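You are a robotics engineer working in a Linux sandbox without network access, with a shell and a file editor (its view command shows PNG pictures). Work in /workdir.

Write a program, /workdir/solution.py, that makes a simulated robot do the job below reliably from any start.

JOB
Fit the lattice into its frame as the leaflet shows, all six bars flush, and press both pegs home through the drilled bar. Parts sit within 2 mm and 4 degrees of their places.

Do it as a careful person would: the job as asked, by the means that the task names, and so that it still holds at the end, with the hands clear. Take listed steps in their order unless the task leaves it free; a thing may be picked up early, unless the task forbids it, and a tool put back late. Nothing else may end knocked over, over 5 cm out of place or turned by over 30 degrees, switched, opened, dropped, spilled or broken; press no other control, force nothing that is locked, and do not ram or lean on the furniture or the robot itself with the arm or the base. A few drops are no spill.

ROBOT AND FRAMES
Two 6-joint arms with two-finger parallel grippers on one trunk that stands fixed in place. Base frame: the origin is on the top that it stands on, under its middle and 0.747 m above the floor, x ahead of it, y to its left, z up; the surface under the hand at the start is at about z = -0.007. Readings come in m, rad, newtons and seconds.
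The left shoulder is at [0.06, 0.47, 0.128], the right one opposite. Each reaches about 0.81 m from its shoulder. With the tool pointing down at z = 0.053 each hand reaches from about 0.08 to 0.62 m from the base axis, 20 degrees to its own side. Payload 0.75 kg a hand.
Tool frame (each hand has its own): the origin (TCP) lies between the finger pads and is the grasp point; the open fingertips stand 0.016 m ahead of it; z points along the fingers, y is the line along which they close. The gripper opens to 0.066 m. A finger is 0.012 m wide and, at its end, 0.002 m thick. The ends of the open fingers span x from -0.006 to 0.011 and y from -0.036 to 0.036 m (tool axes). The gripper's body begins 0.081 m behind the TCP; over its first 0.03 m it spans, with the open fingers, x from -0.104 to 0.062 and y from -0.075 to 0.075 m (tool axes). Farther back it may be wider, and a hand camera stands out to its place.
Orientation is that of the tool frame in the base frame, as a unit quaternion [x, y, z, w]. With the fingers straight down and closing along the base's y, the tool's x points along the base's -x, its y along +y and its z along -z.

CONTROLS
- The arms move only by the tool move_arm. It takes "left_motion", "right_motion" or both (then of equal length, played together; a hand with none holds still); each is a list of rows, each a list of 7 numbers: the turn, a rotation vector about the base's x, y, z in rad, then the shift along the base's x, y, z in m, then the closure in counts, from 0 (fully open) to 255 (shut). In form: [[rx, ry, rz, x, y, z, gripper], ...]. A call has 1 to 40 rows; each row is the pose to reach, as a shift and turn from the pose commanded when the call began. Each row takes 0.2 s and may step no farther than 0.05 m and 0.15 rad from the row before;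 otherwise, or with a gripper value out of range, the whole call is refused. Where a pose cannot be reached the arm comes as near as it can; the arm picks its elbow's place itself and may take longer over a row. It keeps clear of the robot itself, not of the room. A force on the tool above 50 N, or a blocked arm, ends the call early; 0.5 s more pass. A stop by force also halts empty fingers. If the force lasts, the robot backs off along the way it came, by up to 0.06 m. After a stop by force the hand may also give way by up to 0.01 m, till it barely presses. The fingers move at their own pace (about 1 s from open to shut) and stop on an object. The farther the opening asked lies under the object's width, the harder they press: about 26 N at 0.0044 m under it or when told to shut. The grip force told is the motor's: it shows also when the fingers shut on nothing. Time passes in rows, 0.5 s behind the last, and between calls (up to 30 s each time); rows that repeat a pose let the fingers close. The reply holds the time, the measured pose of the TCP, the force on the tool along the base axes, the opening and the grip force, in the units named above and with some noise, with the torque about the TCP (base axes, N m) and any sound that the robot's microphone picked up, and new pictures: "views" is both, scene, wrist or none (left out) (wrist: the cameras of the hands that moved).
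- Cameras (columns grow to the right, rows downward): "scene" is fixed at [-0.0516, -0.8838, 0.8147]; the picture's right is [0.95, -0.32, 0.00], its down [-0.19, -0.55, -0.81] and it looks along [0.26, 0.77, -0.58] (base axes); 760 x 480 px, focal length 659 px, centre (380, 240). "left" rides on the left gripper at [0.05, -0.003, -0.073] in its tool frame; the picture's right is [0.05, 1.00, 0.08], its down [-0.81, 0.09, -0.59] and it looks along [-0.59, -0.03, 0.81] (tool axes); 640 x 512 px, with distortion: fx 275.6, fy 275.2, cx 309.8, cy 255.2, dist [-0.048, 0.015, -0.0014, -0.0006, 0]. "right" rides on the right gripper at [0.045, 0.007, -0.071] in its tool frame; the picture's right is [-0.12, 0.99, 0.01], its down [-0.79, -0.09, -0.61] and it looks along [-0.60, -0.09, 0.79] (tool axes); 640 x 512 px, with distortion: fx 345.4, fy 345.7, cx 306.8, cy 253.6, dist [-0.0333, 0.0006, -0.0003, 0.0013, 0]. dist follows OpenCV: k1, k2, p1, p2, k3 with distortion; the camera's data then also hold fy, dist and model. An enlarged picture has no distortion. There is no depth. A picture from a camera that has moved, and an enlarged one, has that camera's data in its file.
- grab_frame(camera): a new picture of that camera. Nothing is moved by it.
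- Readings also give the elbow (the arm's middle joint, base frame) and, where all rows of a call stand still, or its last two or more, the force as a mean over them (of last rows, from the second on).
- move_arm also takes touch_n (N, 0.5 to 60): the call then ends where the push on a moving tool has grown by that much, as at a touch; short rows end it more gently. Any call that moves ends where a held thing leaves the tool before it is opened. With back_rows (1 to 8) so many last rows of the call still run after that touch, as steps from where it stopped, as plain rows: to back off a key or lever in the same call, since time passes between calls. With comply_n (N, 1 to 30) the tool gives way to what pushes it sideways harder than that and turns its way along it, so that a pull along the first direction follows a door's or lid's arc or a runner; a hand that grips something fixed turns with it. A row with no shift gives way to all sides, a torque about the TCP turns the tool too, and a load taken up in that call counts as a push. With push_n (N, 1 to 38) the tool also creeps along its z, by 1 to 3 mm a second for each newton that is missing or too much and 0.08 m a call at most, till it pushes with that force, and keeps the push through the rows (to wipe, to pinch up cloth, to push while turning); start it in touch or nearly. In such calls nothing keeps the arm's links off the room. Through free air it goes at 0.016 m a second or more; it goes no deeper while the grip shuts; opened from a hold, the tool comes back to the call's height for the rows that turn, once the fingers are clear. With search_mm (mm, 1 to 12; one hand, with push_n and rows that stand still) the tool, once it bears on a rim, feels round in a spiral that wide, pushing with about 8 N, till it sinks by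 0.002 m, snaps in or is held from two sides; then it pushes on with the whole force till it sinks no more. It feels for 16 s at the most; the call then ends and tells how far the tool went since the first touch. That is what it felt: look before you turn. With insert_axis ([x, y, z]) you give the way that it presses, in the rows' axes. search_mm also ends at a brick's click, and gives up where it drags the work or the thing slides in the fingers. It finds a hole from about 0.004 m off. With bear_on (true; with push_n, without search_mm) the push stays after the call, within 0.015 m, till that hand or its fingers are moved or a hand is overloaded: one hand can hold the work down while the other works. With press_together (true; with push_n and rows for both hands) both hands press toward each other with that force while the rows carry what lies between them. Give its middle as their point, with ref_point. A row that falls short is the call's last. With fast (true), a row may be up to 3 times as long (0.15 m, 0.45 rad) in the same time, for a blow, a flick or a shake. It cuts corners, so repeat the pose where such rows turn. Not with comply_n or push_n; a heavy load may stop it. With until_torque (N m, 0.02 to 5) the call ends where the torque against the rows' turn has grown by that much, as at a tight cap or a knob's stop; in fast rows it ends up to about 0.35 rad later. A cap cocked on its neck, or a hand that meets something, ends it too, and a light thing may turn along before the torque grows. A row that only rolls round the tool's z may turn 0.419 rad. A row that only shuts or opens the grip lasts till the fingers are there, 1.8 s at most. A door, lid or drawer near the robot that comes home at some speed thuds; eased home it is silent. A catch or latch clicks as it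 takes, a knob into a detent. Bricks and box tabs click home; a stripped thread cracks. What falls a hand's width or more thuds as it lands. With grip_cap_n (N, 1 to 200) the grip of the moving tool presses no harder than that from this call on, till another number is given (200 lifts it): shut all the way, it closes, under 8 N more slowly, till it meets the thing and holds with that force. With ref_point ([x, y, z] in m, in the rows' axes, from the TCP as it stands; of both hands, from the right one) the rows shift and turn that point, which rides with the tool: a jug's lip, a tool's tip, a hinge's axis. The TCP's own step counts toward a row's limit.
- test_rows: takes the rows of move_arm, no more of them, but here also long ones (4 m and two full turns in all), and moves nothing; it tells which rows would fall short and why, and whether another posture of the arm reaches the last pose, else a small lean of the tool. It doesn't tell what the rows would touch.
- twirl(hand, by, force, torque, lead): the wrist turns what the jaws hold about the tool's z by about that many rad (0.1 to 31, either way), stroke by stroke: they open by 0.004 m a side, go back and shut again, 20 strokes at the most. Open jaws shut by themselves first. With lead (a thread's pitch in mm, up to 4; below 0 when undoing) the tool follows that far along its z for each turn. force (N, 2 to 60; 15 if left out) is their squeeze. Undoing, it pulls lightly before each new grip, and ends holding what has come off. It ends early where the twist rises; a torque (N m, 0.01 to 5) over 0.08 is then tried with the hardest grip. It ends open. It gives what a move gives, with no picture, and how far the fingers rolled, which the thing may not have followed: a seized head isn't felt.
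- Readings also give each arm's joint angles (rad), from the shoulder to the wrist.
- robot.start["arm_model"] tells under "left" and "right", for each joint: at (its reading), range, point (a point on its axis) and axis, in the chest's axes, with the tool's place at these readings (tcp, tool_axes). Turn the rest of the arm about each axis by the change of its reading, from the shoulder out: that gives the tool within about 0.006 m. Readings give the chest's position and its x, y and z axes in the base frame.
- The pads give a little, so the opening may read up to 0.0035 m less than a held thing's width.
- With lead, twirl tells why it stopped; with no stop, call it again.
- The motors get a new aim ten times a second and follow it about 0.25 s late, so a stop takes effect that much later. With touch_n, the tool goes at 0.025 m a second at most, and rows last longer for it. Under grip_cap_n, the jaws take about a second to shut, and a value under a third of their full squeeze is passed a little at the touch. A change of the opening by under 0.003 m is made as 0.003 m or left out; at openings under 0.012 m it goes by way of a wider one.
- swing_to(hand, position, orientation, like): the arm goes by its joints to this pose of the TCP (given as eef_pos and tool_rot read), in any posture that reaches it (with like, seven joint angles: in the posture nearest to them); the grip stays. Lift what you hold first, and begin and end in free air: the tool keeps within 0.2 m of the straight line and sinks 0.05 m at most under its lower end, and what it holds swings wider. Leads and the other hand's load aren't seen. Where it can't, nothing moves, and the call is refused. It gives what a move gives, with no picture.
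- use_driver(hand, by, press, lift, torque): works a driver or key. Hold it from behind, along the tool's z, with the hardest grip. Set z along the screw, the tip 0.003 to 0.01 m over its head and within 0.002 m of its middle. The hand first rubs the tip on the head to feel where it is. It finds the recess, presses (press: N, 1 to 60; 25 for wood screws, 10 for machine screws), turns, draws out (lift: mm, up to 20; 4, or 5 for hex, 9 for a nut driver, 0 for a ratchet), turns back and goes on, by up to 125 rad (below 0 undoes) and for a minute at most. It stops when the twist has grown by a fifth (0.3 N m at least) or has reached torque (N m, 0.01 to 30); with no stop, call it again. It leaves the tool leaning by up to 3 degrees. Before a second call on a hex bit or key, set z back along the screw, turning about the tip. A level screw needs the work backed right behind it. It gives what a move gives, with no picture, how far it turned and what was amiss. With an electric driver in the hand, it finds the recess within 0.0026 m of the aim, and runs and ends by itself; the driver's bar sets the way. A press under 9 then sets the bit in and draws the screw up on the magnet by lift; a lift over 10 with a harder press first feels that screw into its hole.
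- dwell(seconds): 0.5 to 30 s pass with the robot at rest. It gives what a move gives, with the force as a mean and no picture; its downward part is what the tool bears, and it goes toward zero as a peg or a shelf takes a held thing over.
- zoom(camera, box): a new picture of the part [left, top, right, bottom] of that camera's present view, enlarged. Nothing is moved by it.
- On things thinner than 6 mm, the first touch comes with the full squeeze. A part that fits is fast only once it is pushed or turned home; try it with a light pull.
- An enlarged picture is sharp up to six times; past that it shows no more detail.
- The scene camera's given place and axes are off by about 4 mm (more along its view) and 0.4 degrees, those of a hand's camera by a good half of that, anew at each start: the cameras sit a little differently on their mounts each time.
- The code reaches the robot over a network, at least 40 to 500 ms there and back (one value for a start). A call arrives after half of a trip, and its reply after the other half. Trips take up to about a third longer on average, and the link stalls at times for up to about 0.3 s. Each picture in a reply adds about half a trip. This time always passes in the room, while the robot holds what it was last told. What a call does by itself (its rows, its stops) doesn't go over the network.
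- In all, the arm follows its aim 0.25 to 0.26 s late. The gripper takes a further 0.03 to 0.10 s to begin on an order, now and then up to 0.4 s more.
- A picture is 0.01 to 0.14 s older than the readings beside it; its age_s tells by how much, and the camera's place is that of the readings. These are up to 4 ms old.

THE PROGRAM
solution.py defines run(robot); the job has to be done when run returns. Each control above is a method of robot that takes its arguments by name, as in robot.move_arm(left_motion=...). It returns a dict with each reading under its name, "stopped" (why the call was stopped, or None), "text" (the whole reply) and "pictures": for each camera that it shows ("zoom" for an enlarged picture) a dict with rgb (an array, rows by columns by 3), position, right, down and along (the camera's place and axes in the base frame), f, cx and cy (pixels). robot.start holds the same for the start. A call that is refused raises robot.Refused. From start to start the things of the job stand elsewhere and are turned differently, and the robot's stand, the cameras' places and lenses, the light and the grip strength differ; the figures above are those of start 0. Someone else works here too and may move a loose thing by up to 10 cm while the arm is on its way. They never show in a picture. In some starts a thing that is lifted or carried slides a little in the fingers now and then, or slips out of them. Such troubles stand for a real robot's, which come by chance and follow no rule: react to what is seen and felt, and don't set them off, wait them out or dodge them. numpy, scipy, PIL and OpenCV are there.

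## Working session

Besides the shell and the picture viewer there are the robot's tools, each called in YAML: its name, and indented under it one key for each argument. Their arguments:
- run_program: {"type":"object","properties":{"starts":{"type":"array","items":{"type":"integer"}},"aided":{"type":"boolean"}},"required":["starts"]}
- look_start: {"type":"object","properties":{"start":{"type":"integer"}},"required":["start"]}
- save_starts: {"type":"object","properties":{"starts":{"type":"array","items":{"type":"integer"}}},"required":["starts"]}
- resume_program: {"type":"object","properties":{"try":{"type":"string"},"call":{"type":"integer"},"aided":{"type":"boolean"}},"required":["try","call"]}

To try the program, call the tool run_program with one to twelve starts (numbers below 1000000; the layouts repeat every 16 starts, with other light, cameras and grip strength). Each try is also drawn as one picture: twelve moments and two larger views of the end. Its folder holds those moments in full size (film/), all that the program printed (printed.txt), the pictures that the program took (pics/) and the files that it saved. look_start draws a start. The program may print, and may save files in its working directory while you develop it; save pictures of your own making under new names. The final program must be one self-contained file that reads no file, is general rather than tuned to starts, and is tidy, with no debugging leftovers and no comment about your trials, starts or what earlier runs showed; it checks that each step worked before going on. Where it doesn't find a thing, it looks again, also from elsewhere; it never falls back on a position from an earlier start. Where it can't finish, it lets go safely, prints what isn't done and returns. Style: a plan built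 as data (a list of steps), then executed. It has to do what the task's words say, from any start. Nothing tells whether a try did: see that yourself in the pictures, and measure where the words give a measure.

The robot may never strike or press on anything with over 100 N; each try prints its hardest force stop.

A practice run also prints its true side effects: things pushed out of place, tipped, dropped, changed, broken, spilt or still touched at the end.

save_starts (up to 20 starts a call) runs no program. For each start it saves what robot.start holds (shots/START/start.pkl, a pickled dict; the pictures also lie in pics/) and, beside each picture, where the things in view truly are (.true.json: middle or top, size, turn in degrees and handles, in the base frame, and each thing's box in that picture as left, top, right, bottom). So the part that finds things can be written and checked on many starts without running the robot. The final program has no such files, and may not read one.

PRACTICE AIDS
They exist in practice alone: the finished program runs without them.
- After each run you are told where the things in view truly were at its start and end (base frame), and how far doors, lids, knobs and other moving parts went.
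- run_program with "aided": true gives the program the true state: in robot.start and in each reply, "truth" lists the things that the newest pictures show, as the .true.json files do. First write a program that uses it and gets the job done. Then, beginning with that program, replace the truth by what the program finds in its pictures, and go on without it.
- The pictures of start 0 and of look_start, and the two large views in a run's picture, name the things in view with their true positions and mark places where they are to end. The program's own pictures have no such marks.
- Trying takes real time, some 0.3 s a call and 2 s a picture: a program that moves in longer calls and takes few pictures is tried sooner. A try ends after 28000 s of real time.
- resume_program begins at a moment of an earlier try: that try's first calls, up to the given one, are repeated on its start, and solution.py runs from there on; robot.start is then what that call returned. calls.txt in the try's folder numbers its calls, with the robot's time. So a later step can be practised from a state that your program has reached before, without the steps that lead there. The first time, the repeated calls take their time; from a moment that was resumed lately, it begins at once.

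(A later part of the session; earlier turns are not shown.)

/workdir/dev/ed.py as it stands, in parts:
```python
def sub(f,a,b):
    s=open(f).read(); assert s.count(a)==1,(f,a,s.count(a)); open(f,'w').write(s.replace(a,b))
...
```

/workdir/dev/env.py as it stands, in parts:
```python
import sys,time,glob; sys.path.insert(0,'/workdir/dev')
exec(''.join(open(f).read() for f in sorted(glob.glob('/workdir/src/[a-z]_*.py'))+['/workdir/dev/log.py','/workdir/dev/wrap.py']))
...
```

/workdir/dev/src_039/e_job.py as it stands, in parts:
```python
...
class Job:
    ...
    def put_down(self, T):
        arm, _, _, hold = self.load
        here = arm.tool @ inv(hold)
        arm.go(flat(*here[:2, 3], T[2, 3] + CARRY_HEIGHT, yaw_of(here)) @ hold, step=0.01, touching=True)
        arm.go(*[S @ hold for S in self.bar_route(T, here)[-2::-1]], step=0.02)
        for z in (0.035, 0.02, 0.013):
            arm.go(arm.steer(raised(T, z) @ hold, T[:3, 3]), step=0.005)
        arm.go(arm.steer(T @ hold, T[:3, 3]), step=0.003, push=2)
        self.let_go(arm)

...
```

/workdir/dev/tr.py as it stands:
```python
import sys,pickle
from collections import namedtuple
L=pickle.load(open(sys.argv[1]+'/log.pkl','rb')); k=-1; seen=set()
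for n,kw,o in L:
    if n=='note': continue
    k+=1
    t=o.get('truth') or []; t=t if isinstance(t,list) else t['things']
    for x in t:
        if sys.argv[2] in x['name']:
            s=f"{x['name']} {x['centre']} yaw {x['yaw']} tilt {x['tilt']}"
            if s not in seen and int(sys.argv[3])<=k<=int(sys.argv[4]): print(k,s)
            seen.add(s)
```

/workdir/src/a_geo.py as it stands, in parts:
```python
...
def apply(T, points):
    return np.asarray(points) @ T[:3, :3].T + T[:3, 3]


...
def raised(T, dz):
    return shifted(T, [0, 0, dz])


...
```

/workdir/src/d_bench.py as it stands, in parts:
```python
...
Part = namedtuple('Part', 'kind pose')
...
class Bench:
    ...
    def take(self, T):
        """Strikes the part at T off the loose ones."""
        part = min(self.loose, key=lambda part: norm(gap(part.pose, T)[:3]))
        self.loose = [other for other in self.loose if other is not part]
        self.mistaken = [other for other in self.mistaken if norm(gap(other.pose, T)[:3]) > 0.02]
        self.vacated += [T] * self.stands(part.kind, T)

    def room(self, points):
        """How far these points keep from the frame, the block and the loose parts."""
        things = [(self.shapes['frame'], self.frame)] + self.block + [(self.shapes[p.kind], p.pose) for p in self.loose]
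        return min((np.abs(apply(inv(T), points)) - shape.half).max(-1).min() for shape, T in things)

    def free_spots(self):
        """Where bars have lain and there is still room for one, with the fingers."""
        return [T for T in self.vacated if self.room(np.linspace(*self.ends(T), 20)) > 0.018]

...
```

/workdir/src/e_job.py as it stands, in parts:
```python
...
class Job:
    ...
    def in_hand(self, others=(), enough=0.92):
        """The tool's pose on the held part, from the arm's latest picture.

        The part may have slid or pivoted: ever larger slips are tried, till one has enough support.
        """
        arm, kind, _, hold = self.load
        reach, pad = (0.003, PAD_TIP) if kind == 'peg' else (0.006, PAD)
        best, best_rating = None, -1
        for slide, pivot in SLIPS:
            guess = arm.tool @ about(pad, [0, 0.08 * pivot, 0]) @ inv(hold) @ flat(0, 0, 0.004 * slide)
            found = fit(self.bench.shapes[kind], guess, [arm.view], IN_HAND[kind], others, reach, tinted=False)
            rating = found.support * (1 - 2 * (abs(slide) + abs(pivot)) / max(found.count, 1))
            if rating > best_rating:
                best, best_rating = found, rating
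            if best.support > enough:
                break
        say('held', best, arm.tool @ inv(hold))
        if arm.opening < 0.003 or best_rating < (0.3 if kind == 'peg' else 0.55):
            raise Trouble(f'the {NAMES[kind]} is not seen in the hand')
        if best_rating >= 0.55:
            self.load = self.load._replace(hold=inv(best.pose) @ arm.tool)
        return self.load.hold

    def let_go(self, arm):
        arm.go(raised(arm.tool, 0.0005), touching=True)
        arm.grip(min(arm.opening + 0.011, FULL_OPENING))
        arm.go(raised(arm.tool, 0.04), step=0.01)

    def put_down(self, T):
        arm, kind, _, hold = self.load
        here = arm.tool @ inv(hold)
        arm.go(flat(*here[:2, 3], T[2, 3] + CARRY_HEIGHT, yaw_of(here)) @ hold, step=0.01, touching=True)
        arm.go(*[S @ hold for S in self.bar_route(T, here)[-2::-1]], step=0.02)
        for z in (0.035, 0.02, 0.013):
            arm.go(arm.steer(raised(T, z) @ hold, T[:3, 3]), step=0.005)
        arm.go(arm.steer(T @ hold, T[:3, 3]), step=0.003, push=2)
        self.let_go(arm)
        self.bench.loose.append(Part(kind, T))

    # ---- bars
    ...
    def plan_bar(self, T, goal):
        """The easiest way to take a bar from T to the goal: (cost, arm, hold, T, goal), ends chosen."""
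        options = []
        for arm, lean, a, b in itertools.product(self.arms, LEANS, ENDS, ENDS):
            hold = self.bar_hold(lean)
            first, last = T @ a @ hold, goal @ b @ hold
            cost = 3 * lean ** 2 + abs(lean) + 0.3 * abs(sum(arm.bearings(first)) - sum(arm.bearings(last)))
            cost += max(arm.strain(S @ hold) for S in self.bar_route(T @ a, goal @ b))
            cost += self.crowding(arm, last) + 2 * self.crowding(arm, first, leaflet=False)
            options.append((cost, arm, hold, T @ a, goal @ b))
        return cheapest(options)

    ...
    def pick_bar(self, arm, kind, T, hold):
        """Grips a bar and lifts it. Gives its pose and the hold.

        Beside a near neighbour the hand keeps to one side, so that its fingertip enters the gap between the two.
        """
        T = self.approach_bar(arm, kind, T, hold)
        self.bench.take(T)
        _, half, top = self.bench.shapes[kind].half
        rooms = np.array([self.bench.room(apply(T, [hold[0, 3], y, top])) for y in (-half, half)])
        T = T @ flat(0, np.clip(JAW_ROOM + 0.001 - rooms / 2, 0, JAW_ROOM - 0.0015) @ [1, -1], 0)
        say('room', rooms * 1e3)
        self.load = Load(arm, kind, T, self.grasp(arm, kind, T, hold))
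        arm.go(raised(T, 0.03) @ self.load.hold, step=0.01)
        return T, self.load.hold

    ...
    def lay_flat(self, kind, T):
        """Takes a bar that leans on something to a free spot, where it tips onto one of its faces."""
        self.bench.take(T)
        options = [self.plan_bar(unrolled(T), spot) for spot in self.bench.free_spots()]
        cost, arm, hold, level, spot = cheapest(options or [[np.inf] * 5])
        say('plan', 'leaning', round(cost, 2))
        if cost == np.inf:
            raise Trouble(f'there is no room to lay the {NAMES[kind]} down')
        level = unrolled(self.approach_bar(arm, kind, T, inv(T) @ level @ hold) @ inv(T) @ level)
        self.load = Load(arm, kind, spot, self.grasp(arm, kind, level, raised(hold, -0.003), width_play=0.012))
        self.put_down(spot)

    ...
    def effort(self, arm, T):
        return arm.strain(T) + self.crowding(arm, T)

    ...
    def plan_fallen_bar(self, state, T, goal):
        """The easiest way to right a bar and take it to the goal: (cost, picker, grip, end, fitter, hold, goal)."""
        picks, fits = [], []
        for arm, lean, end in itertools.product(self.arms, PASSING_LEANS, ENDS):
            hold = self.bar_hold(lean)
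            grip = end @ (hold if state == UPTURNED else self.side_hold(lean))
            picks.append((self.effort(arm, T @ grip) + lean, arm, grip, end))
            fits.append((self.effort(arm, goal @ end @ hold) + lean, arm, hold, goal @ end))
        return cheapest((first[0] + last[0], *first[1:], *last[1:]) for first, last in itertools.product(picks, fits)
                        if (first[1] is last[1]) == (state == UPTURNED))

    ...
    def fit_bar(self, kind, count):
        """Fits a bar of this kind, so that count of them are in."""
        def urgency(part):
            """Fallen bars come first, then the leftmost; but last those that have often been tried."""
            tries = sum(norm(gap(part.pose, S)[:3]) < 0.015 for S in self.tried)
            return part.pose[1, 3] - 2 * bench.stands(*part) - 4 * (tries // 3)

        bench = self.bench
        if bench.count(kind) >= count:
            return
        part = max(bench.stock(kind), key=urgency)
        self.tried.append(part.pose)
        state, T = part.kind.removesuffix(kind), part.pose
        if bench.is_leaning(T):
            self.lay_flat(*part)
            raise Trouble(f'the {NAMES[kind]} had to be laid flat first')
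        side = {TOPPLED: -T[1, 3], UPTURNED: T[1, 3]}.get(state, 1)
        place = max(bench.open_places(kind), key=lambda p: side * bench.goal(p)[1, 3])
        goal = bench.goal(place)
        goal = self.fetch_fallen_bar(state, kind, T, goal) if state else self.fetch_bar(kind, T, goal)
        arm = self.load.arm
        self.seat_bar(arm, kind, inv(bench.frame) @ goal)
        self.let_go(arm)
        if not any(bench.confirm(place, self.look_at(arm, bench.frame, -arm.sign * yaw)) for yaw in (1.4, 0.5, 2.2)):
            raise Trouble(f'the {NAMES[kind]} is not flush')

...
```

run_program:
  starts: [134,138,140,141,142,143,144,146,147,148,151,152]
  aided: true

```text
start 134: the program ran to its end; ended at 501 s after 171 calls; force stops 0; side effects: none; picture: runs/046_start134/film.png
truly, at the start (base frame, m): lattice frame middle [0.234, 0.168, 0.003], turned -176.0 degrees; pale lattice bar middle [0.319, 0.313, 0.003], turned 4.0 degrees; pale lattice bar middle [0.257, 0.59, 0.003], turned 20.0 degrees; pale lattice bar middle [0.277, -0.05, 0.003], turned 176.0 degrees; brown lattice bar middle [0.321, -0.124, 0.003], turned 8.0 degrees; drilled lattice bar middle [0.287, -0.183, 0.003], turned -180.0 degrees; brown lattice bar middle [0.349, 0.379, 0.003], turned 4.0 degrees; dark peg middle [0.298, 0.467, 0.018], turned 22.0 degrees; dark peg middle [0.335, 0.47, 0.018], turned 69.0 degrees; guide bar middle [0.48, -0.445, 0.001], turned -88.0 degrees; short rail blank middle [0.264, -0.393, 0.003], turned -90.0 degrees; bush block middle [0.408, -0.663, 0.003], turned 7.0 degrees; brass spacer middle [0.345, -0.267, 0.004], turned -131.0 degrees; drill jig leaflet middle [0.659, -0.402, 0.128], turned -82.0 degrees; brass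 spacer middle [0.41, -0.245, 0.004], turned -46.0 degrees; peg block middle [0.317, 0.469, 0.002], turned 4.0 degrees
truly, at the end (base frame, m): lattice frame middle [0.235, 0.162, 0.003], turned -176.0 degrees; pale lattice bar middle [0.235, 0.162, 0.003], turned -86.0 degrees; pale lattice bar middle [0.285, 0.165, 0.003], turned -86.0 degrees; pale lattice bar middle [0.185, 0.159, 0.003], turned 94.0 degrees; brown lattice bar middle [0.238, 0.112, 0.003], turned 4.0 degrees; drilled lattice bar middle [0.235, 0.162, 0.003], turned 4.0 degrees; brown lattice bar middle [0.231, 0.212, 0.003], turned 4.0 degrees; dark peg middle [0.298, 0.467, 0.018], turned 22.0 degrees; dark peg middle [0.335, 0.47, 0.018], turned 69.0 degrees; short rail blank middle [0.264, -0.393, 0.003], turned -90.0 degrees; peg block middle [0.317, 0.469, 0.002], turned 4.0 degrees; brass spacer middle [0.345, -0.267, 0.004], turned -131.0 degrees; guide bar middle [0.48, -0.445, 0.001], turned -88.0 degrees; brass spacer middle [0.41, -0.245, 0.004], turned -46.0 degrees; bush block middle [0.408, -0.663, 0.003], turned 7.0 degrees; red wedge middle [0.18, 0.744, 0.018], turned -75.0 degrees
Trying to fit the drilled bar: TEST DROP drilled 3/21 roll 0.64
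All steps are done.

start 138: the program ran to its end; ended at 719 s after 233 calls; force stops 0; side effects: none; picture: runs/046_start138/film.png
truly, at the start (base frame, m): lattice frame middle [0.318, -0.022, 0.007], turned -82.0 degrees; pale lattice bar middle [0.372, 0.428, 0.007], turned 171.0 degrees; pale lattice bar middle [0.36, 0.265, 0.007], turned -170.0 degrees; pale lattice bar middle [0.321, -0.312, 0.007], turned -178.0 degrees; brown lattice bar middle [0.372, 0.197, 0.007], turned 28.0 degrees; drilled lattice bar middle [0.385, -0.202, 0.007], turned 171.0 degrees; brown lattice bar middle [0.294, -0.26, 0.007], turned 3.0 degrees; dark peg middle [0.4, 0.327, 0.024], turned 161.0 degrees; dark peg middle [0.443, 0.328, 0.024], turned 141.0 degrees; peg block middle [0.422, 0.327, 0.006], turned 1.0 degrees; lattice leaflet middle [0.616, 0.002, 0.121], turned -87.0 degrees; brass spacer middle [0.372, -0.367, 0.006], turned -94.0 degrees; brass spacer middle [0.437, -0.367, 0.006], turned -76.0 degrees; red wedge middle [0.232, 0.625, 0.024], turned -140.0 degrees
truly, at the end (base frame, m): lattice frame middle [0.317, -0.023, 0.007], turned -81.0 degrees; pale lattice bar middle [0.326, -0.08, 0.007], turned 9.0 degrees; pale lattice bar middle [0.308, 0.035, 0.007], turned -171.0 degrees; pale lattice bar middle [0.317, -0.023, 0.007], turned -171.0 degrees; brown lattice bar middle [0.374, -0.013, 0.007], turned 99.0 degrees; drilled lattice bar middle [0.317, -0.023, 0.007], turned -81.0 degrees; brown lattice bar middle [0.26, -0.032, 0.007], turned 99.0 degrees; short rail blank middle [0.233, -0.561, 0.007], turned -95.0 degrees; brass spacer middle [0.372, -0.367, 0.006], turned -94.0 degrees; red wedge middle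 [0.232, 0.625, 0.024], turned -140.0 degrees; brass spacer middle [0.437, -0.367, 0.006], turned -76.0 degrees; peg block middle [0.422, 0.329, 0.006], turned -1.0 degrees; dowel block middle [0.116, 0.628, 0.006], turned 13.0 degrees; guide bar middle [0.491, -0.562, 0.003], turned -74.0 degrees
Trying to fit the first pale bar: TEST DROP pale 2/34 roll 0.68
Trying to fit the first pale bar: the hand has no proper grip on the upturned pale bar
Trying to fit the first pale bar: the pale bar had to be laid flat first
Trying to fit the first pale bar: the left arm stopped: stopped in row 4 (left hand): the held thing left the tool; the commanded pose is now the measured one
All steps are done.

start 140: the program ran to its end; ended at 641 s after 205 calls; force stops 0; side effects: none; picture: runs/046_start140/film.png
truly, at the start (base frame, m): lattice frame middle [0.251, 0.0, 0.004], turned 93.0 degrees; pale lattice bar middle [0.507, -0.277, 0.004], turned -164.0 degrees; pale lattice bar middle [0.33, -0.194, 0.004], turned 7.0 degrees; pale lattice bar middle [0.177, 0.267, 0.004], turned 7.0 degrees; brown lattice bar middle [0.278, 0.153, 0.004], turned 178.0 degrees; drilled lattice bar middle [0.261, 0.228, 0.004], turned -164.0 degrees; brown lattice bar middle [0.354, -0.235, 0.004], turned 13.0 degrees; dark peg middle [0.235, 0.354, 0.019], turned -133.0 degrees; dark peg middle [0.273, 0.341, 0.019], turned 44.0 degrees; peg block middle [0.254, 0.348, 0.002], turned -19.0 degrees; lattice leaflet middle [0.559, 0.053, 0.135], turned -81.0 degrees; brass spacer middle [0.388, -0.416, 0.003], turned -89.0 degrees; brass spacer middle [0.295, -0.45, 0.003], turned -79.0 degrees
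truly, at the end (base frame, m): lattice frame middle [0.251, 0.0, 0.004], turned 93.0 degrees; pale lattice bar middle [0.254, -0.055, 0.004], turned 3.0 degrees; pale lattice bar middle [0.251, 0.0, 0.004], turned 3.0 degrees; pale lattice bar middle [0.248, 0.055, 0.004], turned 3.0 degrees; brown lattice bar middle [0.306, 0.003, 0.004], turned 93.0 degrees; drilled lattice bar middle [0.251, 0.0, 0.004], turned 93.0 degrees; brown lattice bar middle [0.196, -0.003, 0.004], turned 93.0 degrees; dark peg middle [0.235, 0.354, 0.019], turned -133.0 degrees; dark peg middle [0.273, 0.341, 0.019], turned 44.0 degrees; brass spacer middle [0.295, -0.45, 0.003], turned -79.0 degrees; peg block middle [0.254, 0.348, 0.002], turned -19.0 degrees; brass spacer middle [0.388, -0.416, 0.003], turned -89.0 degrees; red wedge middle [0.216, 0.634, 0.021], turned -54.0 degrees; short rail blank middle [0.285, -0.64, 0.004], turned -85.0 degrees; guide bar middle [0.492, -0.572, -0.001], turned -73.0 degrees; trial dowel middle [-0.002, 0.604, 0.021], turned -78.0 degrees
Trying to fit the first pale bar: the left arm stopped: stopped in row 1 (left hand): the held thing left the tool; the commanded pose is now the measured one
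Trying to fit the third pale bar: TEST DROP pale 20/31 roll 0.65
Trying to fit the third pale bar: the right arm stopped: stopped in row 6 (right hand): the held thing left the tool; the commanded pose is now the measured one
All steps are done.

start 141: the program ran to its end; ended at 1369 s after 397 calls; force stops 0; side effects: none; picture: runs/046_start141/film.png
truly, at the start (base frame, m): lattice frame middle [0.344, -0.08, 0.003], turned -98.0 degrees; pale lattice bar middle [0.353, 0.131, 0.003], turned 178.0 degrees; pale lattice bar middle [0.378, -0.255, 0.003], turned 178.0 degrees; pale lattice bar middle [0.372, 0.167, 0.003], turned -2.0 degrees; brown lattice bar middle [0.342, 0.079, 0.003], turned -5.0 degrees; drilled lattice bar middle [0.28, -0.391, 0.003], turned 167.0 degrees; brown lattice bar middle [0.227, -0.31, 0.003], turned 3.0 degrees; dark peg middle [0.302, 0.256, 0.018], turned 55.0 degrees; dark peg middle [0.336, 0.233, 0.018], turned 121.0 degrees; brass spacer middle [0.279, -0.438, 0.002], turned -56.0 degrees; peg block middle [0.319, 0.244, 0.001], turned -33.0 degrees; brass spacer middle [0.363, -0.46, 0.002], turned -145.0 degrees; lattice leaflet middle [0.633, -0.138, 0.132], turned -96.0 degrees
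truly, at the end (base frame, m): lattice frame middle [0.359, -0.086, 0.003], turned -122.0 degrees; pale lattice bar middle [0.388, -0.04, 0.003], turned 148.0 degrees; pale lattice bar middle [0.359, -0.086, 0.003], turned 148.0 degrees; pale lattice bar middle [0.33, -0.132, 0.003], turned 148.0 degrees; brown lattice bar middle [0.405, -0.116, 0.003], turned -122.0 degrees; drilled lattice bar middle [0.359, -0.086, 0.003], turned -123.0 degrees; brown lattice bar middle [0.313, -0.057, 0.003], turned 58.0 degrees; dark peg middle [0.336, 0.233, 0.018], turned 121.0 degrees; brass spacer middle [0.279, -0.438, 0.002], turned -56.0 degrees; brass spacer middle [0.363, -0.46, 0.002], turned -145.0 degrees; dowel block middle [0.272, 0.569, 0.002], turned -17.0 degrees; red wedge middle [0.399, 0.541, 0.021], turned -47.0 degrees; peg block middle [0.319, 0.244, 0.001], turned -33.0 degrees; short rail blank middle [0.154, -0.646, 0.002], turned -91.0 degrees; guide bar middle [0.38, -0.647, -0.001], turned -102.0 degrees; drill jig leaflet middle [0.568, -0.713, 0.132], turned -96.0 degrees
Trying to fit the first pale bar: the pale bar is not where it was
Trying to fit the first pale bar: TEST DROP pale 12/19 roll 0.62
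Trying to fit the first pale bar: the hand has no proper grip on the toppled pale bar
Trying to fit the first pale bar: the hand has no proper grip on the toppled pale bar
Trying to fit the first pale bar: the hand has no proper grip on the toppled pale bar
Trying to fit the third pale bar: the hand has no proper grip on the toppled pale bar
Trying to fit the third pale bar: the hand has no proper grip on the toppled pale bar
Trying to fit the third pale bar: the hand has no proper grip on the toppled pale bar
Trying to fit the third pale bar: the hand has no proper grip on the toppled pale bar
Trying to fit the third pale bar: the hand has no proper grip on the toppled pale bar
Trying to fit the first brown bar: the brown bar is not where it was
Trying to fit the first brown bar: the left arm stopped: stopped in row 4 (left hand): the held thing left the tool; the commanded pose is now the measured one
All steps are done.

start 142: the program ran to its end; ended at 581 s after 174 calls; force stops 0; side effects: none; picture: runs/046_start142/film.png
truly, at the start (base frame, m): lattice frame middle [0.205, 0.001, 0.007], turned 6.0 degrees; pale lattice bar middle [0.309, 0.179, 0.007], turned 1.0 degrees; pale lattice bar middle [0.328, 0.239, 0.007], turned 11.0 degrees; pale lattice bar middle [0.291, -0.293, 0.007], turned -162.0 degrees; brown lattice bar middle [0.282, 0.305, 0.007], turned 12.0 degrees; drilled lattice bar middle [0.341, -0.153, 0.007], turned 7.0 degrees; brown lattice bar middle [0.204, -0.218, 0.007], turned 14.0 degrees; dark peg middle [0.268, 0.381, 0.023], turned 40.0 degrees; dark peg middle [0.31, 0.378, 0.023], turned 102.0 degrees; peg block middle [0.289, 0.38, 0.005], turned -4.0 degrees; lattice leaflet middle [0.588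, 0.036, 0.127], turned -85.0 degrees; brass spacer middle [0.274, -0.348, 0.007], turned -93.0 degrees; brass spacer middle [0.336, -0.345, 0.007], turned -74.0 degrees
truly, at the end (base frame, m): lattice frame middle [0.203, -0.007, 0.007], turned 5.0 degrees; pale lattice bar middle [0.203, -0.007, 0.007], turned -85.0 degrees; pale lattice bar middle [0.259, -0.002, 0.007], turned -85.0 degrees; pale lattice bar middle [0.146, -0.012, 0.007], turned -85.0 degrees; brown lattice bar middle [0.198, 0.05, 0.007], turned 5.0 degrees; drilled lattice bar middle [0.202, -0.007, 0.007], turned 5.0 degrees; brown lattice bar middle [0.208, -0.063, 0.007], turned 5.0 degrees; dark peg middle [0.268, 0.381, 0.023], turned 40.0 degrees; dark peg middle [0.31, 0.378, 0.023], turned 102.0 degrees; peg block middle [0.289, 0.38, 0.005], turned -4.0 degrees; brass spacer middle [0.274, -0.348, 0.007], turned -93.0 degrees; brass spacer middle [0.336, -0.345, 0.007], turned -74.0 degrees; short rail blank middle [0.293, -0.586, 0.006], turned -90.0 degrees; guide bar middle [0.489, -0.556, 0.002], turned -95.0 degrees; drill jig leaflet middle [0.648, -0.542, 0.127], turned -85.0 degrees
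Trying to fit the first pale bar: the pale bar is not where it was
Trying to fit the third pale bar: TEST DROP pale 15/40 roll -0.61
All steps are done.

start 143: the program ran to its end; ended at 563 s after 164 calls; force stops 0; side effects: none; picture: runs/046_start143/film.png
truly, at the start (base frame, m): lattice frame middle [0.221, 0.021, 0.003], turned 95.0 degrees; pale lattice bar middle [0.275, 0.185, 0.003], turned 1.0 degrees; pale lattice bar middle [0.229, 0.23, 0.003], turned 11.0 degrees; pale lattice bar middle [0.435, 0.408, 0.003], turned 171.0 degrees; brown lattice bar middle [0.337, -0.298, 0.003], turned -6.0 degrees; drilled lattice bar middle [0.311, -0.151, 0.003], turned 172.0 degrees; brown lattice bar middle [0.303, -0.23, 0.003], turned 9.0 degrees; dark peg middle [0.352, 0.307, 0.02], turned -40.0 degrees; dark peg middle [0.384, 0.334, 0.02], turned 57.0 degrees; peg block middle [0.368, 0.321, 0.002], turned 40.0 degrees; lattice leaflet middle [0.557, 0.042, 0.117], turned -85.0 degrees; brass spacer middle [0.304, -0.373, 0.004], turned -48.0 degrees; brass spacer middle [0.251, -0.39, 0.004], turned -113.0 degrees
truly, at the end (base frame, m): lattice frame middle [0.219, 0.021, 0.003], turned 94.0 degrees; pale lattice bar middle [0.223, -0.035, 0.003], turned 4.0 degrees; pale lattice bar middle [0.219, 0.021, 0.003], turned 4.0 degrees; pale lattice bar middle [0.215, 0.078, 0.003], turned -176.0 degrees; brown lattice bar middle [0.163, 0.018, 0.003], turned 94.0 degrees; drilled lattice bar middle [0.219, 0.022, 0.003], turned -86.0 degrees; brown lattice bar middle [0.276, 0.025, 0.003], turned 94.0 degrees; dark peg middle [0.352, 0.307, 0.02], turned -40.0 degrees; dark peg middle [0.384, 0.334, 0.02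], turned 57.0 degrees; brass spacer middle [0.251, -0.39, 0.004], turned -113.0 degrees; brass spacer middle [0.304, -0.373, 0.004], turned -48.0 degrees; peg block middle [0.368, 0.321, 0.002], turned 40.0 degrees; short rail blank middle [0.208, -0.634, 0.002], turned -57.0 degrees; red wedge middle [0.209, 0.682, 0.021], turned -131.0 degrees; guide bar middle [0.451, -0.574, 0.0], turned -88.0 degrees; drill jig leaflet middle [0.607, -0.546, 0.117], turned -85.0 degrees
Trying to fit the second pale bar: the pale bar is not where it was
Trying to fit the third pale bar: TEST DROP pale 3/23 roll 0.42
All steps are done.

start 144: the program ran to its end; ended at 584 s after 180 calls; force stops 0; side effects: none; picture: runs/046_start144/film.png
truly, at the start (base frame, m): lattice frame middle [0.301, 0.055, 0.004], turned -91.0 degrees; pale lattice bar middle [0.205, 0.239, 0.004], turned 23.0 degrees; pale lattice bar middle [0.256, -0.146, 0.004], turned 176.0 degrees; pale lattice bar middle [0.269, -0.096, 0.004], turned -1.0 degrees; brown lattice bar middle [0.307, 0.315, 0.004], turned 4.0 degrees; drilled lattice bar middle [0.189, -0.224, 0.004], turned 2.0 degrees; brown lattice bar middle [0.282, 0.52, 0.004], turned -24.0 degrees; dark peg middle [0.195, 0.376, 0.018], turned 122.0 degrees; dark peg middle [0.232, 0.367, 0.018], turned -95.0 degrees; lattice leaflet middle [0.542, 0.03, 0.124], turned -87.0 degrees; peg block middle [0.213, 0.372, 0.002], turned -14.0 degrees; brass spacer middle [0.317, -0.294, 0.005], turned -135.0 degrees; brass spacer middle [0.195, -0.323, 0.005], turned -114.0 degrees
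truly, at the end (base frame, m): lattice frame middle [0.3, 0.054, 0.004], turned -92.0 degrees; pale lattice bar middle [0.301, 0.106, 0.004], turned -2.0 degrees; pale lattice bar middle [0.297, 0.003, 0.004], turned 178.0 degrees; pale lattice bar middle [0.299, 0.054, 0.004], turned -2.0 degrees; brown lattice bar middle [0.351, 0.052, 0.004], turned -92.0 degrees; drilled lattice bar middle [0.299, 0.054, 0.004], turned 88.0 degrees; brown lattice bar middle [0.248, 0.057, 0.004], turned -92.0 degrees; dark peg middle [0.195, 0.376, 0.018], turned 122.0 degrees; dark peg middle [0.232, 0.367, 0.018], turned -95.0 degrees; peg block middle [0.213, 0.372, 0.002], turned -14.0 degrees; brass spacer middle [0.195, -0.323, 0.005], turned -114.0 degrees; brass spacer middle [0.317, -0.294, 0.005], turned -135.0 degrees; guide bar middle [0.412, -0.486, 0.0], turned -104.0 degrees; drill jig leaflet middle [0.575, -0.533, 0.124], turned -90.0 degrees; red wedge middle [0.283, 0.737, 0.022], turned -111.0 degrees; dowel block middle [0.084, 0.725, 0.004], turned 56.0 degrees
Trying to fit the second brown bar: TEST DROP brown 3/48 roll -0.46
Trying to fit the second brown bar: the left arm stopped: stopped in row 4 (left hand): the held thing left the tool; the commanded pose is now the measured one
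All steps are done.

start 146: the program ran to its end; ended at 450 s after 154 calls; force stops 0; side effects: none; picture: runs/046_start146/film.png
truly, at the start (base frame, m): lattice frame middle [0.251, 0.013, 0.008], turned -72.0 degrees; pale lattice bar middle [0.22, 0.18, 0.008], turned 18.0 degrees; pale lattice bar middle [0.412, -0.248, 0.008], turned -175.0 degrees; pale lattice bar middle [0.31, -0.179, 0.008], turned 9.0 degrees; brown lattice bar middle [0.203, 0.233, 0.008], turned 22.0 degrees; drilled lattice bar middle [0.301, -0.131, 0.008], turned 14.0 degrees; brown lattice bar middle [0.064, 0.272, 0.008], turned -176.0 degrees; dark peg middle [0.206, 0.359, 0.024], turned -152.0 degrees; dark peg middle [0.246, 0.363, 0.024], turned -109.0 degrees; lattice leaflet middle [0.552, 0.051, 0.136], turned -77.0 degrees; peg block middle [0.226, 0.361, 0.006], turned 6.0 degrees; brass spacer middle [0.297, -0.304, 0.007], turned -90.0 degrees; brass spacer middle [0.389, -0.32, 0.007], turned -124.0 degrees; red wedge middle [0.116, 0.617, 0.023], turned -73.0 degrees
truly, at the end (base frame, m): lattice frame middle [0.254, 0.017, 0.008], turned -72.0 degrees; pale lattice bar middle [0.236, 0.068, 0.008], turned 18.0 degrees; pale lattice bar middle [0.271, -0.035, 0.008], turned -162.0 degrees; pale lattice bar middle [0.254, 0.017, 0.008], turned 18.0 degrees; brown lattice bar middle [0.202, -0.001, 0.008], turned -72.0 degrees; drilled lattice bar middle [0.254, 0.016, 0.008], turned 109.0 degrees; brown lattice bar middle [0.306, 0.034, 0.008], turned -72.0 degrees; dark peg middle [0.206, 0.359, 0.024], turned -152.0 degrees; dark peg middle [0.246, 0.363, 0.024], turned -109.0 degrees; peg block middle [0.226, 0.361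, 0.006], turned 6.0 degrees; brass spacer middle [0.297, -0.304, 0.007], turned -90.0 degrees; short rail blank middle [0.263, -0.595, 0.008], turned -95.0 degrees; brass spacer middle [0.389, -0.32, 0.007], turned -124.0 degrees; red wedge middle [0.116, 0.617, 0.023], turned -73.0 degrees; guide bar middle [0.476, -0.517, 0.004], turned -78.0 degrees; drill jig leaflet middle [0.677, -0.487, 0.136], turned -76.0 degrees
Trying to fit the first brown bar: TEST DROP brown 0/39 roll -0.32
All steps are done.

start 147: the program ran to its end; ended at 650 s after 185 calls; force stops 0; side effects: none; picture: runs/046_start147/film.png
truly, at the start (base frame, m): lattice frame middle [0.317, -0.006, 0.007], turned -77.0 degrees; pale lattice bar middle [0.28, -0.187, 0.007], turned -166.0 degrees; pale lattice bar middle [0.418, -0.249, 0.007], turned 13.0 degrees; pale lattice bar middle [0.298, 0.222, 0.007], turned -164.0 degrees; brown lattice bar middle [0.291, 0.157, 0.007], turned -162.0 degrees; drilled lattice bar middle [0.154, 0.241, 0.007], turned -174.0 degrees; brown lattice bar middle [0.46, -0.197, 0.007], turned 10.0 degrees; dark peg middle [0.298, 0.322, 0.023], turned 45.0 degrees; dark peg middle [0.337, 0.338, 0.023], turned 135.0 degrees; brass spacer middle [0.379, -0.327, 0.006], turned -83.0 degrees; brass spacer middle [0.445, -0.322, 0.006], turned -108.0 degrees; lattice leaflet middle [0.585, 0.108, 0.133], turned -79.0 degrees; peg block middle [0.317, 0.33, 0.005], turned 22.0 degrees
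truly, at the end (base frame, m): lattice frame middle [0.319, 0.0, 0.007], turned -78.0 degrees; pale lattice bar middle [0.307, 0.056, 0.007], turned -168.0 degrees; pale lattice bar middle [0.319, 0.0, 0.007], turned 12.0 degrees; pale lattice bar middle [0.331, -0.055, 0.007], turned 12.0 degrees; brown lattice bar middle [0.375, 0.012, 0.007], turned 103.0 degrees; drilled lattice bar middle [0.319, 0.0, 0.007], turned 102.0 degrees; brown lattice bar middle [0.263, -0.012, 0.007], turned 102.0 degrees; dark peg middle [0.298, 0.322, 0.023], turned 45.0 degrees; dark peg middle [0.337, 0.338, 0.023], turned 135.0 degrees; peg block middle [0.317, 0.33, 0.005], turned 22.0 degrees; brass spacer middle [0.379, -0.327, 0.006], turned -83.0 degrees; short rail blank middle [0.283, -0.619, 0.007], turned -88.0 degrees; red wedge middle [0.219, 0.654, 0.022], turned -87.0 degrees; brass spacer middle [0.445, -0.322, 0.006], turned -108.0 degrees; dowel block middle [0.017, 0.62, 0.006], turned 8.0 degrees; trial dowel middle [-0.016, 0.597, 0.023], turned -82.0 degrees
Trying to fit the first pale bar: TEST DROP pale 2/17 roll 0.68
Trying to fit the second pale bar: the pale bar is not where it was
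All steps are done.

start 148: the program ran to its end; ended at 576 s after 173 calls; force stops 0; side effects: none; picture: runs/046_start148/film.png
truly, at the start (base frame, m): lattice frame middle [0.21, 0.007, 0.003], turned 98.0 degrees; pale lattice bar middle [0.281, -0.143, 0.003], turned -172.0 degrees; pale lattice bar middle [0.339, -0.278, 0.003], turned -155.0 degrees; pale lattice bar middle [0.195, 0.191, 0.003], turned 7.0 degrees; brown lattice bar middle [0.342, 0.328, 0.003], turned -170.0 degrees; drilled lattice bar middle [0.234, 0.231, 0.003], turned -170.0 degrees; brown lattice bar middle [0.311, -0.204, 0.003], turned 16.0 degrees; dark peg middle [0.1, 0.305, 0.018], turned -60.0 degrees; dark peg middle [0.139, 0.307, 0.018], turned -72.0 degrees; lattice leaflet middle [0.495, 0.089, 0.122], turned -80.0 degrees; brass spacer middle [0.373, -0.333, 0.003], turned -86.0 degrees; peg block middle [0.12, 0.306, 0.002], turned 2.0 degrees; brass spacer middle [0.26, -0.388, 0.003], turned -108.0 degrees
truly, at the end (base frame, m): lattice frame middle [0.212, 0.007, 0.003], turned 97.0 degrees; pale lattice bar middle [0.212, 0.007, 0.003], turned 7.0 degrees; pale lattice bar middle [0.219, -0.045, 0.003], turned -173.0 degrees; pale lattice bar middle [0.206, 0.059, 0.003], turned 7.0 degrees; brown lattice bar middle [0.265, 0.014, 0.003], turned 97.0 degrees; drilled lattice bar middle [0.213, 0.007, 0.003], turned 97.0 degrees; brown lattice bar middle [0.16, 0.0, 0.003], turned 97.0 degrees; brass spacer middle [0.26, -0.388, 0.003], turned -108.0 degrees; short rail blank middle [0.218, -0.564, 0.004], turned -105.0 degrees; brass spacer middle [0.373, -0.333, 0.003], turned -86.0 degrees; peg block middle [0.12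, 0.306, 0.002], turned 2.0 degrees; guide bar middle [0.508, -0.529, 0.0], turned -84.0 degrees; drill jig leaflet middle [0.637, -0.512, 0.122], turned -80.0 degrees; bush block middle [0.394, -0.781, 0.002], turned 10.0 degrees
Trying to fit the first pale bar: the pale bar is not where it was
Trying to fit the second pale bar: TEST DROP pale 0/17 roll 0.45
All steps are done.

start 151: the program ran to its end; ended at 528 s after 156 calls; force stops 0; side effects: none; picture: runs/046_start151/film.png
truly, at the start (base frame, m): lattice frame middle [0.317, 0.042, 0.007], turned -82.0 degrees; pale lattice bar middle [0.356, 0.414, 0.007], turned 22.0 degrees; pale lattice bar middle [0.301, 0.257, 0.007], turned 6.0 degrees; pale lattice bar middle [0.295, -0.219, 0.007], turned -176.0 degrees; brown lattice bar middle [0.32, -0.118, 0.007], turned 5.0 degrees; drilled lattice bar middle [0.346, -0.176, 0.007], turned -3.0 degrees; brown lattice bar middle [0.297, 0.219, 0.007], turned -177.0 degrees; dark peg middle [0.145, 0.344, 0.024], turned -48.0 degrees; dark peg middle [0.187, 0.341, 0.024], turned 171.0 degrees; guide bar middle [0.507, -0.47, 0.003], turned -86.0 degrees; brass spacer middle [0.285, -0.376, 0.006], turned -67.0 degrees; brass spacer middle [0.375, -0.306, 0.006], turned -113.0 degrees; short rail blank middle [0.262, -0.575, 0.006], turned -51.0 degrees; drill jig leaflet middle [0.668, -0.511, 0.132], turned -83.0 degrees; peg block middle [0.166, 0.343, 0.006], turned -4.0 degrees; bush block middle [0.412, -0.768, 0.005], turned 7.0 degrees
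truly, at the end (base frame, m): lattice frame middle [0.318, 0.039, 0.007], turned -80.0 degrees; pale lattice bar middle [0.308, 0.095, 0.007], turned 10.0 degrees; pale lattice bar middle [0.317, 0.039, 0.007], turned 10.0 degrees; pale lattice bar middle [0.327, -0.017, 0.007], turned -170.0 degrees; brown lattice bar middle [0.262, 0.03, 0.007], turned 100.0 degrees; drilled lattice bar middle [0.317, 0.039, 0.007], turned 100.0 degrees; brown lattice bar middle [0.373, 0.049, 0.007], turned 100.0 degrees; dark peg middle [0.145, 0.344, 0.024], turned -48.0 degrees; dark peg middle [0.187, 0.341, 0.024], turned 171.0 degrees; brass spacer middle [0.285, -0.376, 0.006], turned -67.0 degrees; peg block middle [0.166, 0.343, 0.006], turned -4.0 degrees; short rail blank middle [0.262, -0.575, 0.006], turned -51.0 degrees; brass spacer middle [0.375, -0.306, 0.006], turned -113.0 degrees; guide bar middle [0.507, -0.47, 0.003], turned -86.0 degrees; red wedge middle [0.256, 0.722, 0.021], turned -78.0 degrees; trial dowel middle [0.059, 0.646, 0.025], turned -82.0 degrees
Trying to fit the second brown bar: TEST DROP brown 4/47 roll 0.47
All steps are done.

start 152: the program ran to its end; ended at 505 s after 164 calls; force stops 0; side effects: none; picture: runs/046_start152/film.png
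truly, at the start (base frame, m): lattice frame middle [0.299, -0.107, 0.009], turned -107.0 degrees; pale lattice bar middle [0.331, 0.063, 0.009], turned -3.0 degrees; pale lattice bar middle [0.255, 0.251, 0.009], turned 149.0 degrees; pale lattice bar middle [0.354, -0.444, 0.009], turned 163.0 degrees; brown lattice bar middle [0.302, -0.303, 0.009], turned 167.0 degrees; drilled lattice bar middle [0.407, 0.112, 0.009], turned 175.0 degrees; brown lattice bar middle [0.249, -0.333, 0.009], turned -9.0 degrees; dark peg middle [0.454, 0.227, 0.025], turned 89.0 degrees; dark peg middle [0.494, 0.219, 0.025], turned 176.0 degrees; lattice leaflet middle [0.584, -0.208, 0.128], turned -97.0 degrees; peg block middle [0.474, 0.223, 0.008], turned -12.0 degrees; brass spacer middle [0.277, -0.512, 0.009], turned -142.0 degrees; brass spacer middle [0.223, -0.5, 0.009], turned -84.0 degrees
truly, at the end (base frame, m): lattice frame middle [0.296, -0.097, 0.009], turned -106.0 degrees; pale lattice bar middle [0.296, -0.097, 0.009], turned -16.0 degrees; pale lattice bar middle [0.311, -0.044, 0.009], turned 164.0 degrees; pale lattice bar middle [0.281, -0.15, 0.009], turned 164.0 degrees; brown lattice bar middle [0.243, -0.082, 0.009], turned -106.0 degrees; drilled lattice bar middle [0.296, -0.097, 0.009], turned 74.0 degrees; brown lattice bar middle [0.349, -0.113, 0.009], turned 74.0 degrees; dark peg middle [0.454, 0.227, 0.025], turned 89.0 degrees; dark peg middle [0.494, 0.219, 0.025], turned 176.0 degrees; red wedge middle [0.309, 0.532, 0.026], turned -43.0 degrees; brass spacer middle [0.277, -0.512, 0.009], turned -142.0 degrees; brass spacer middle [0.223, -0.5, 0.009], turned -84.0 degrees; trial dowel middle [0.229, 0.573, 0.025], turned -74.0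 degrees; trial dowel middle [0.263, 0.583, 0.025], turned -74.0 degrees; trial dowel middle [0.297, 0.593, 0.025], turned -74.0 degrees; trial dowel middle [0.254, 0.617, 0.025], turned -74.0 degrees
Trying to fit the second pale bar: TEST DROP pale 0/17 roll 0.74
All steps are done.
```

```bash
cd /workdir && awk '/TEST DROP/{f=1} f' runs/046_start141/trace.txt | grep "toppled\|room\|width\|refound\|grasp" | cut -c1-130 | head -90; python3 dev/tr.py runs/046_start141 frame 30 300
```

```text
58 refound 0.90/1324 [-0.3,0.1,0.1,2.1,1.7,-0.]
58 candidate toppled pale 1.26 [0.35,0.06,-0.] 3.0 [-3.5,-3.6] -0.01
58 plan toppled  left 0.93 16.0 0
61 room [19.1,1.7]
63 grasp [0.2,-8.9,20.7,-33.9,-18.8,-12.2]
64 grasp [0.7,-9.1,20.6,-36.2,-22.6,-12.5]
65 grasp [0.7,-9.,20.6,-36.2,-22.6,-12.5]
66 width 0.0
66 TROUBLE the hand has no proper grip on the toppled pale bar
80 refound 0.92/1294 [-0.5,-2.6,0.2,0.7,1.2,-61.1]
80 candidate toppled pale 1.23 [0.35,0.06,-0.] 2.95 [-3.8,-3.8] -0.01
80 plan toppled  left 0.93 16.0 0
83 room [15.6,4.4]
85 grasp [1.8,-10.4,20.8,-41.6,-24.9,-12.2]
86 grasp [1.7,-10.4,20.8,-40.5,-27.1,-7.9]
87 grasp [1.8,-10.5,20.8,-40.5,-27.1,-7.9]
88 width 0.0
88 TROUBLE the hand has no proper grip on the toppled pale bar
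102 refound 0.92/1039 [-2.9,-3.3,-0.,0.9,1.,-76.1]
102 candidate toppled pale 1.3 [0.35,0.06,-0.] 2.93 [-4.2,-4.1] -0.0
102 plan toppled  left 0.96 16.0 0
105 room [15.3,3.1]
107 grasp [-0.9,-6.6,20.3,-35.5,-23.1,-13.7]
108 grasp [-0.4,-7.3,20.2,-38.2,-26.8,-12.]
109 grasp [-0.2,-7.4,20.2,-36.,-23.1,-9.7]
110 width 0.0
110 TROUBLE the hand has no proper grip on the toppled pale bar
124 refound 0.91/987 [-1.1,-2.8,-0.,1.5,1.2,-44.7]
124 candidate toppled pale 1.22 [0.35,0.06,-0.] 2.91 [-3.9,-4.6] -0.02
127 room [13.7,28.8]
129 grasp [-0.7,-0.3,-0.5,5.9,0.3,-3.1]
130 width 14.5
144 room [31.9,31.6]
146 grasp [-1.5,1.4,-0.3,0.,-2.9,1.2]
147 width 14.5
159 plan toppled  left 0.97 16.0 0
162 room [15.2,4.]
164 grasp [-2.1,-5.6,20.8,-31.3,-21.3,-9.8]
165 grasp [-1.9,-5.9,20.7,-31.5,-21.,-7.7]
166 grasp [-0.9,-6.7,20.7,-35.1,-20.8,-10.4]
167 width 0.0
167 TROUBLE the hand has no proper grip on the toppled pale bar
181 refound 0.90/2318 [1.2,-0.6,0.4,-0.4,2.1,-36.3]
181 candidate toppled pale 1.25 [0.35,0.07,0.] 2.9 [-3.3,-2.7] -0.04
181 plan toppled  left 0.97 16.0 0
184 room [13.5,3.]
186 grasp [-1.6,-7.7,21.1,-36.1,-22.2,-13.7]
187 grasp [-0.7,-8.7,20.9,-44.8,-21.,-9.]
188 grasp [-0.4,-8.8,20.9,-45.1,-21.,-7.]
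189 width 0.0
189 TROUBLE the hand has no proper grip on the toppled pale bar
203 refound 0.92/1735 [-1.3,-3.4,-0.2,-3.5,-1.6,-41.8]
203 candidate toppled pale 1.28 [0.35,0.07,-0.] 2.9 [-3.3,-4.3] -0.03
203 plan toppled  left 0.99 16.0 0
206 room [13.3,0.4]
208 grasp [1.8,-9.1,20.8,-36.4,-26.3,-1.4]
209 grasp [1.8,-9.3,20.7,-38.6,-23.7,2.4]
210 grasp [2.1,-9.3,20.8,-39.7,-23.8,-4.]
211 width 0.0
211 TROUBLE the hand has no proper grip on the toppled pale bar
225 refound 0.90/1638 [-2.3,-5.2,-0.,1.,-0.5,-43.4]
225 candidate toppled pale 1.21 [0.35,0.07,0.] 2.89 [-2.7,-2.3] -0.0
225 plan toppled  left 0.99 16.0 0
228 room [12.5,1.4]
230 grasp [1.6,-8.3,20.8,-39.5,-21.3,-8.7]
231 grasp [1.5,-8.5,20.7,-42.3,-22.9,-5.1]
232 grasp [1.7,-8.4,20.7,-44.3,-24.6,-7.4]
233 width 0.0
233 TROUBLE the hand has no proper grip on the toppled pale bar
247 refound 0.90/2110 [-0.2,-2.5,0.3,0.3,-0.3,-51.3]
247 candidate toppled pale 1.22 [0.35,0.07,0.] 2.87 [-3.6,-2.6] -0.03
247 plan toppled  left 1.01 16.0 0
250 room [12.5,-0.1]
252 grasp [1.1,-8.,19.5,-34.9,-21.3,-6.]
253 grasp [1.1,-8.2,19.5,-37.2,-21.,-4.3]
254 grasp [1.,-8.2,19.5,-41.1,-18.3,-3.]
255 width 0.0
255 TROUBLE the hand has no proper grip on the toppled pale bar
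269 refound 0.90/1599 [4.2,-1.,0.1,-2.,-1.6,-62.5]
269 candidate toppled pale 1.3 [0.36,0.08,0.] 2.83 [-4.1,-2.2] -0.05
269 plan toppled  left 1.02 16.0 0
272 room [13.,8.8]
274 grasp [-0.6,1.6,-1.4,16.8,6.5,2.9]
275 width 22.3
282 grasp [-1.,0.5,1.,2.6,-5.,-4.3]
283 width 14.5
308 refound 0.89/2029 [0.1,0.3,0.1,3.6,-0.3,0.5]
308 candidate toppled brown 1.28 [0.36,0.13,-0.] 2.95 [-4.8,-4.9] -0.0
308 plan toppled  left 0.76 16.0 0
311 room [60.4,38.7]
46 lattice frame [0.344, -0.081, 0.003] yaw -98.0 tilt 0
63 lattice frame [0.35, -0.088, 0.003] yaw -99.0 tilt 0
64 lattice frame [0.351, -0.089, 0.003] yaw -99.0 tilt 0
66 lattice frame [0.346, -0.08, 0.003] yaw -102.0 tilt 0
68 lattice frame [0.346, -0.082, 0.003] yaw -102.0 tilt 0
85 lattice frame [0.353, -0.092, 0.003] yaw -102.0 tilt 0
86 lattice frame [0.353, -0.093, 0.003] yaw -102.0 tilt 0
88 lattice frame [0.348, -0.084, 0.003] yaw -106.0 tilt 0
90 lattice frame [0.348, -0.085, 0.003] yaw -106.0 tilt 0
106 lattice frame [0.349, -0.085, 0.003] yaw -106.0 tilt 0
107 lattice frame [0.352, -0.091, 0.003] yaw -106.0 tilt 0
108 lattice frame [0.353, -0.092, 0.003] yaw -106.0 tilt 0
110 lattice frame [0.351, -0.086, 0.003] yaw -108.0 tilt 0
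112 lattice frame [0.351, -0.087, 0.003] yaw -108.0 tilt 0
136 lattice frame [0.349, -0.086, 0.003] yaw -108.0 tilt 0
155 lattice frame [0.347, -0.086, 0.003] yaw -108.0 tilt 0
164 lattice frame [0.348, -0.09, 0.003] yaw -108.0 tilt 0
165 lattice frame [0.349, -0.09, 0.003] yaw -108.0 tilt 0
166 lattice frame [0.349, -0.091, 0.003] yaw -109.0 tilt 0
167 lattice frame [0.348, -0.085, 0.003] yaw -110.0 tilt 0
186 lattice frame [0.351, -0.092, 0.003] yaw -111.0 tilt 0
187 lattice frame [0.352, -0.092, 0.003] yaw -111.0 tilt 0
188 lattice frame [0.352, -0.093, 0.003] yaw -111.0 tilt 0
189 lattice frame [0.35, -0.088, 0.003] yaw -113.0 tilt 0
207 lattice frame [0.351, -0.088, 0.003] yaw -113.0 tilt 0
208 lattice frame [0.356, -0.096, 0.003] yaw -113.0 tilt 0
209 lattice frame [0.356, -0.097, 0.003] yaw -113.0 tilt 0
211 lattice frame [0.354, -0.092, 0.003] yaw -115.0 tilt 0
230 lattice frame [0.359, -0.1, 0.003] yaw -116.0 tilt 0
233 lattice frame [0.357, -0.094, 0.003] yaw -118.0 tilt 0
235 lattice frame [0.357, -0.093, 0.003] yaw -118.0 tilt 0
236 lattice frame [0.356, -0.093, 0.003] yaw -118.0 tilt 0
252 lattice frame [0.362, -0.099, 0.003] yaw -119.0 tilt 0
255 lattice frame [0.359, -0.089, 0.003] yaw -121.0 tilt 0
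257 lattice frame [0.359, -0.09, 0.003] yaw -122.0 tilt 0
274 lattice frame [0.36, -0.091, 0.003] yaw -122.0 tilt 0
```

```bash
cd /workdir && python3 - <<'EOF'
import sys; sys.path.insert(0,'/workdir/dev')
from ed import *
sub(J,"        self.let_go(arm)\n        self.bench.loose.append(Part(kind, T))\n","        self.let_go(arm)\n")
sub(J,"        arm, kind, _, hold = self.load\n        here = arm.tool","        arm, _, _, hold = self.load\n        here = arm.tool")
sub(J,'''        self.bench.take(T)
        _, half, top = self.bench.shapes[kind].half
        rooms = np.array([self.bench.room(apply(T, [hold[0, 3], y, top])) for y in (-half, half)])
''','''        rooms = self.bench.finger_room(kind, T @ hold)
''')
sub(J,'''        self.bench.take(T)
        options = [self.plan_bar(unrolled''','''        options = [self.plan_bar(unrolled''')
sub(J,'''        self.tried.append(part.pose)
        state, T = part.kind.removesuffix(kind), part.pose
''','''        state, T = part.kind.removesuffix(kind), part.pose
        self.tried.append(T)
        bench.take(T)
''')
sub(J,"leaflet=False)\n            options.append","leaflet=False)\n            cost += self.bench.tightness('pale', first)\n            options.append")
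sub(J,"            picks.append((self.effort(arm, T @ grip) + lean, arm, grip, end))","            cost = self.effort(arm, T @ grip) + self.bench.tightness(state + 'pale', T @ grip)\n            picks.append((cost + lean, arm, grip, end))")
sub(D,"    def free_spots(self):",'''    def finger_room(self, kind, tool):
        """The room on either side of a bar, where a hand at this pose grips it."""
        half = self.shapes[kind].half[1]
        return np.array([self.room(apply(raised(tool, -0.002), [0, y, 0])) for y in (-half, half)])

    def tightness(self, kind, tool):
        """A cost for a grip that leaves a finger little room."""
        return np.clip((0.01 - self.finger_room(kind, tool).min()) / 0.003, 0, 3)

    def free_spots(self):''')
EOF
sed -n '/def pick_bar/,/def push_bar/p' src/e_job.py; sed -n '/def fit_bar/,/# ---- pegs/p' src/e_job.py
```

```text
    def pick_bar(self, arm, kind, T, hold):
        """Grips a bar and lifts it. Gives its pose and the hold.

        Beside a near neighbour the hand keeps to one side, so that its fingertip enters the gap between the two.
        """
        T = self.approach_bar(arm, kind, T, hold)
        rooms = self.bench.finger_room(kind, T @ hold)
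        T = T @ flat(0, np.clip(JAW_ROOM + 0.001 - rooms / 2, 0, JAW_ROOM - 0.0015) @ [1, -1], 0)
        say('room', rooms * 1e3)
        self.load = Load(arm, kind, T, self.grasp(arm, kind, T, hold))
        arm.go(raised(T, 0.03) @ self.load.hold, step=0.01)
        return T, self.load.hold

    def push_bar(self, arm, stages):
    def fit_bar(self, kind, count):
        """Fits a bar of this kind, so that count of them are in."""
        def urgency(part):
            """Fallen bars come first, then the leftmost; but last those that have often been tried."""
            tries = sum(norm(gap(part.pose, S)[:3]) < 0.015 for S in self.tried)
            return part.pose[1, 3] - 2 * bench.stands(*part) - 4 * (tries // 3)

        bench = self.bench
        if bench.count(kind) >= count:
            return
        part = max(bench.stock(kind), key=urgency)
        state, T = part.kind.removesuffix(kind), part.pose
        self.tried.append(T)
        bench.take(T)
        if bench.is_leaning(T):
            self.lay_flat(*part)
            raise Trouble(f'the {NAMES[kind]} had to be laid flat first')
        side = {TOPPLED: -T[1, 3], UPTURNED: T[1, 3]}.get(state, 1)
        place = max(bench.open_places(kind), key=lambda p: side * bench.goal(p)[1, 3])
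        goal = bench.goal(place)
        goal = self.fetch_fallen_bar(state, kind, T, goal) if state else self.fetch_bar(kind, T, goal)
        arm = self.load.arm
        self.seat_bar(arm, kind, inv(bench.frame) @ goal)
        self.let_go(arm)
        if not any(bench.confirm(place, self.look_at(arm, bench.frame, -arm.sign * yaw)) for yaw in (1.4, 0.5, 2.2)):
            raise Trouble(f'the {NAMES[kind]} is not flush')

    # ---- pegs
```

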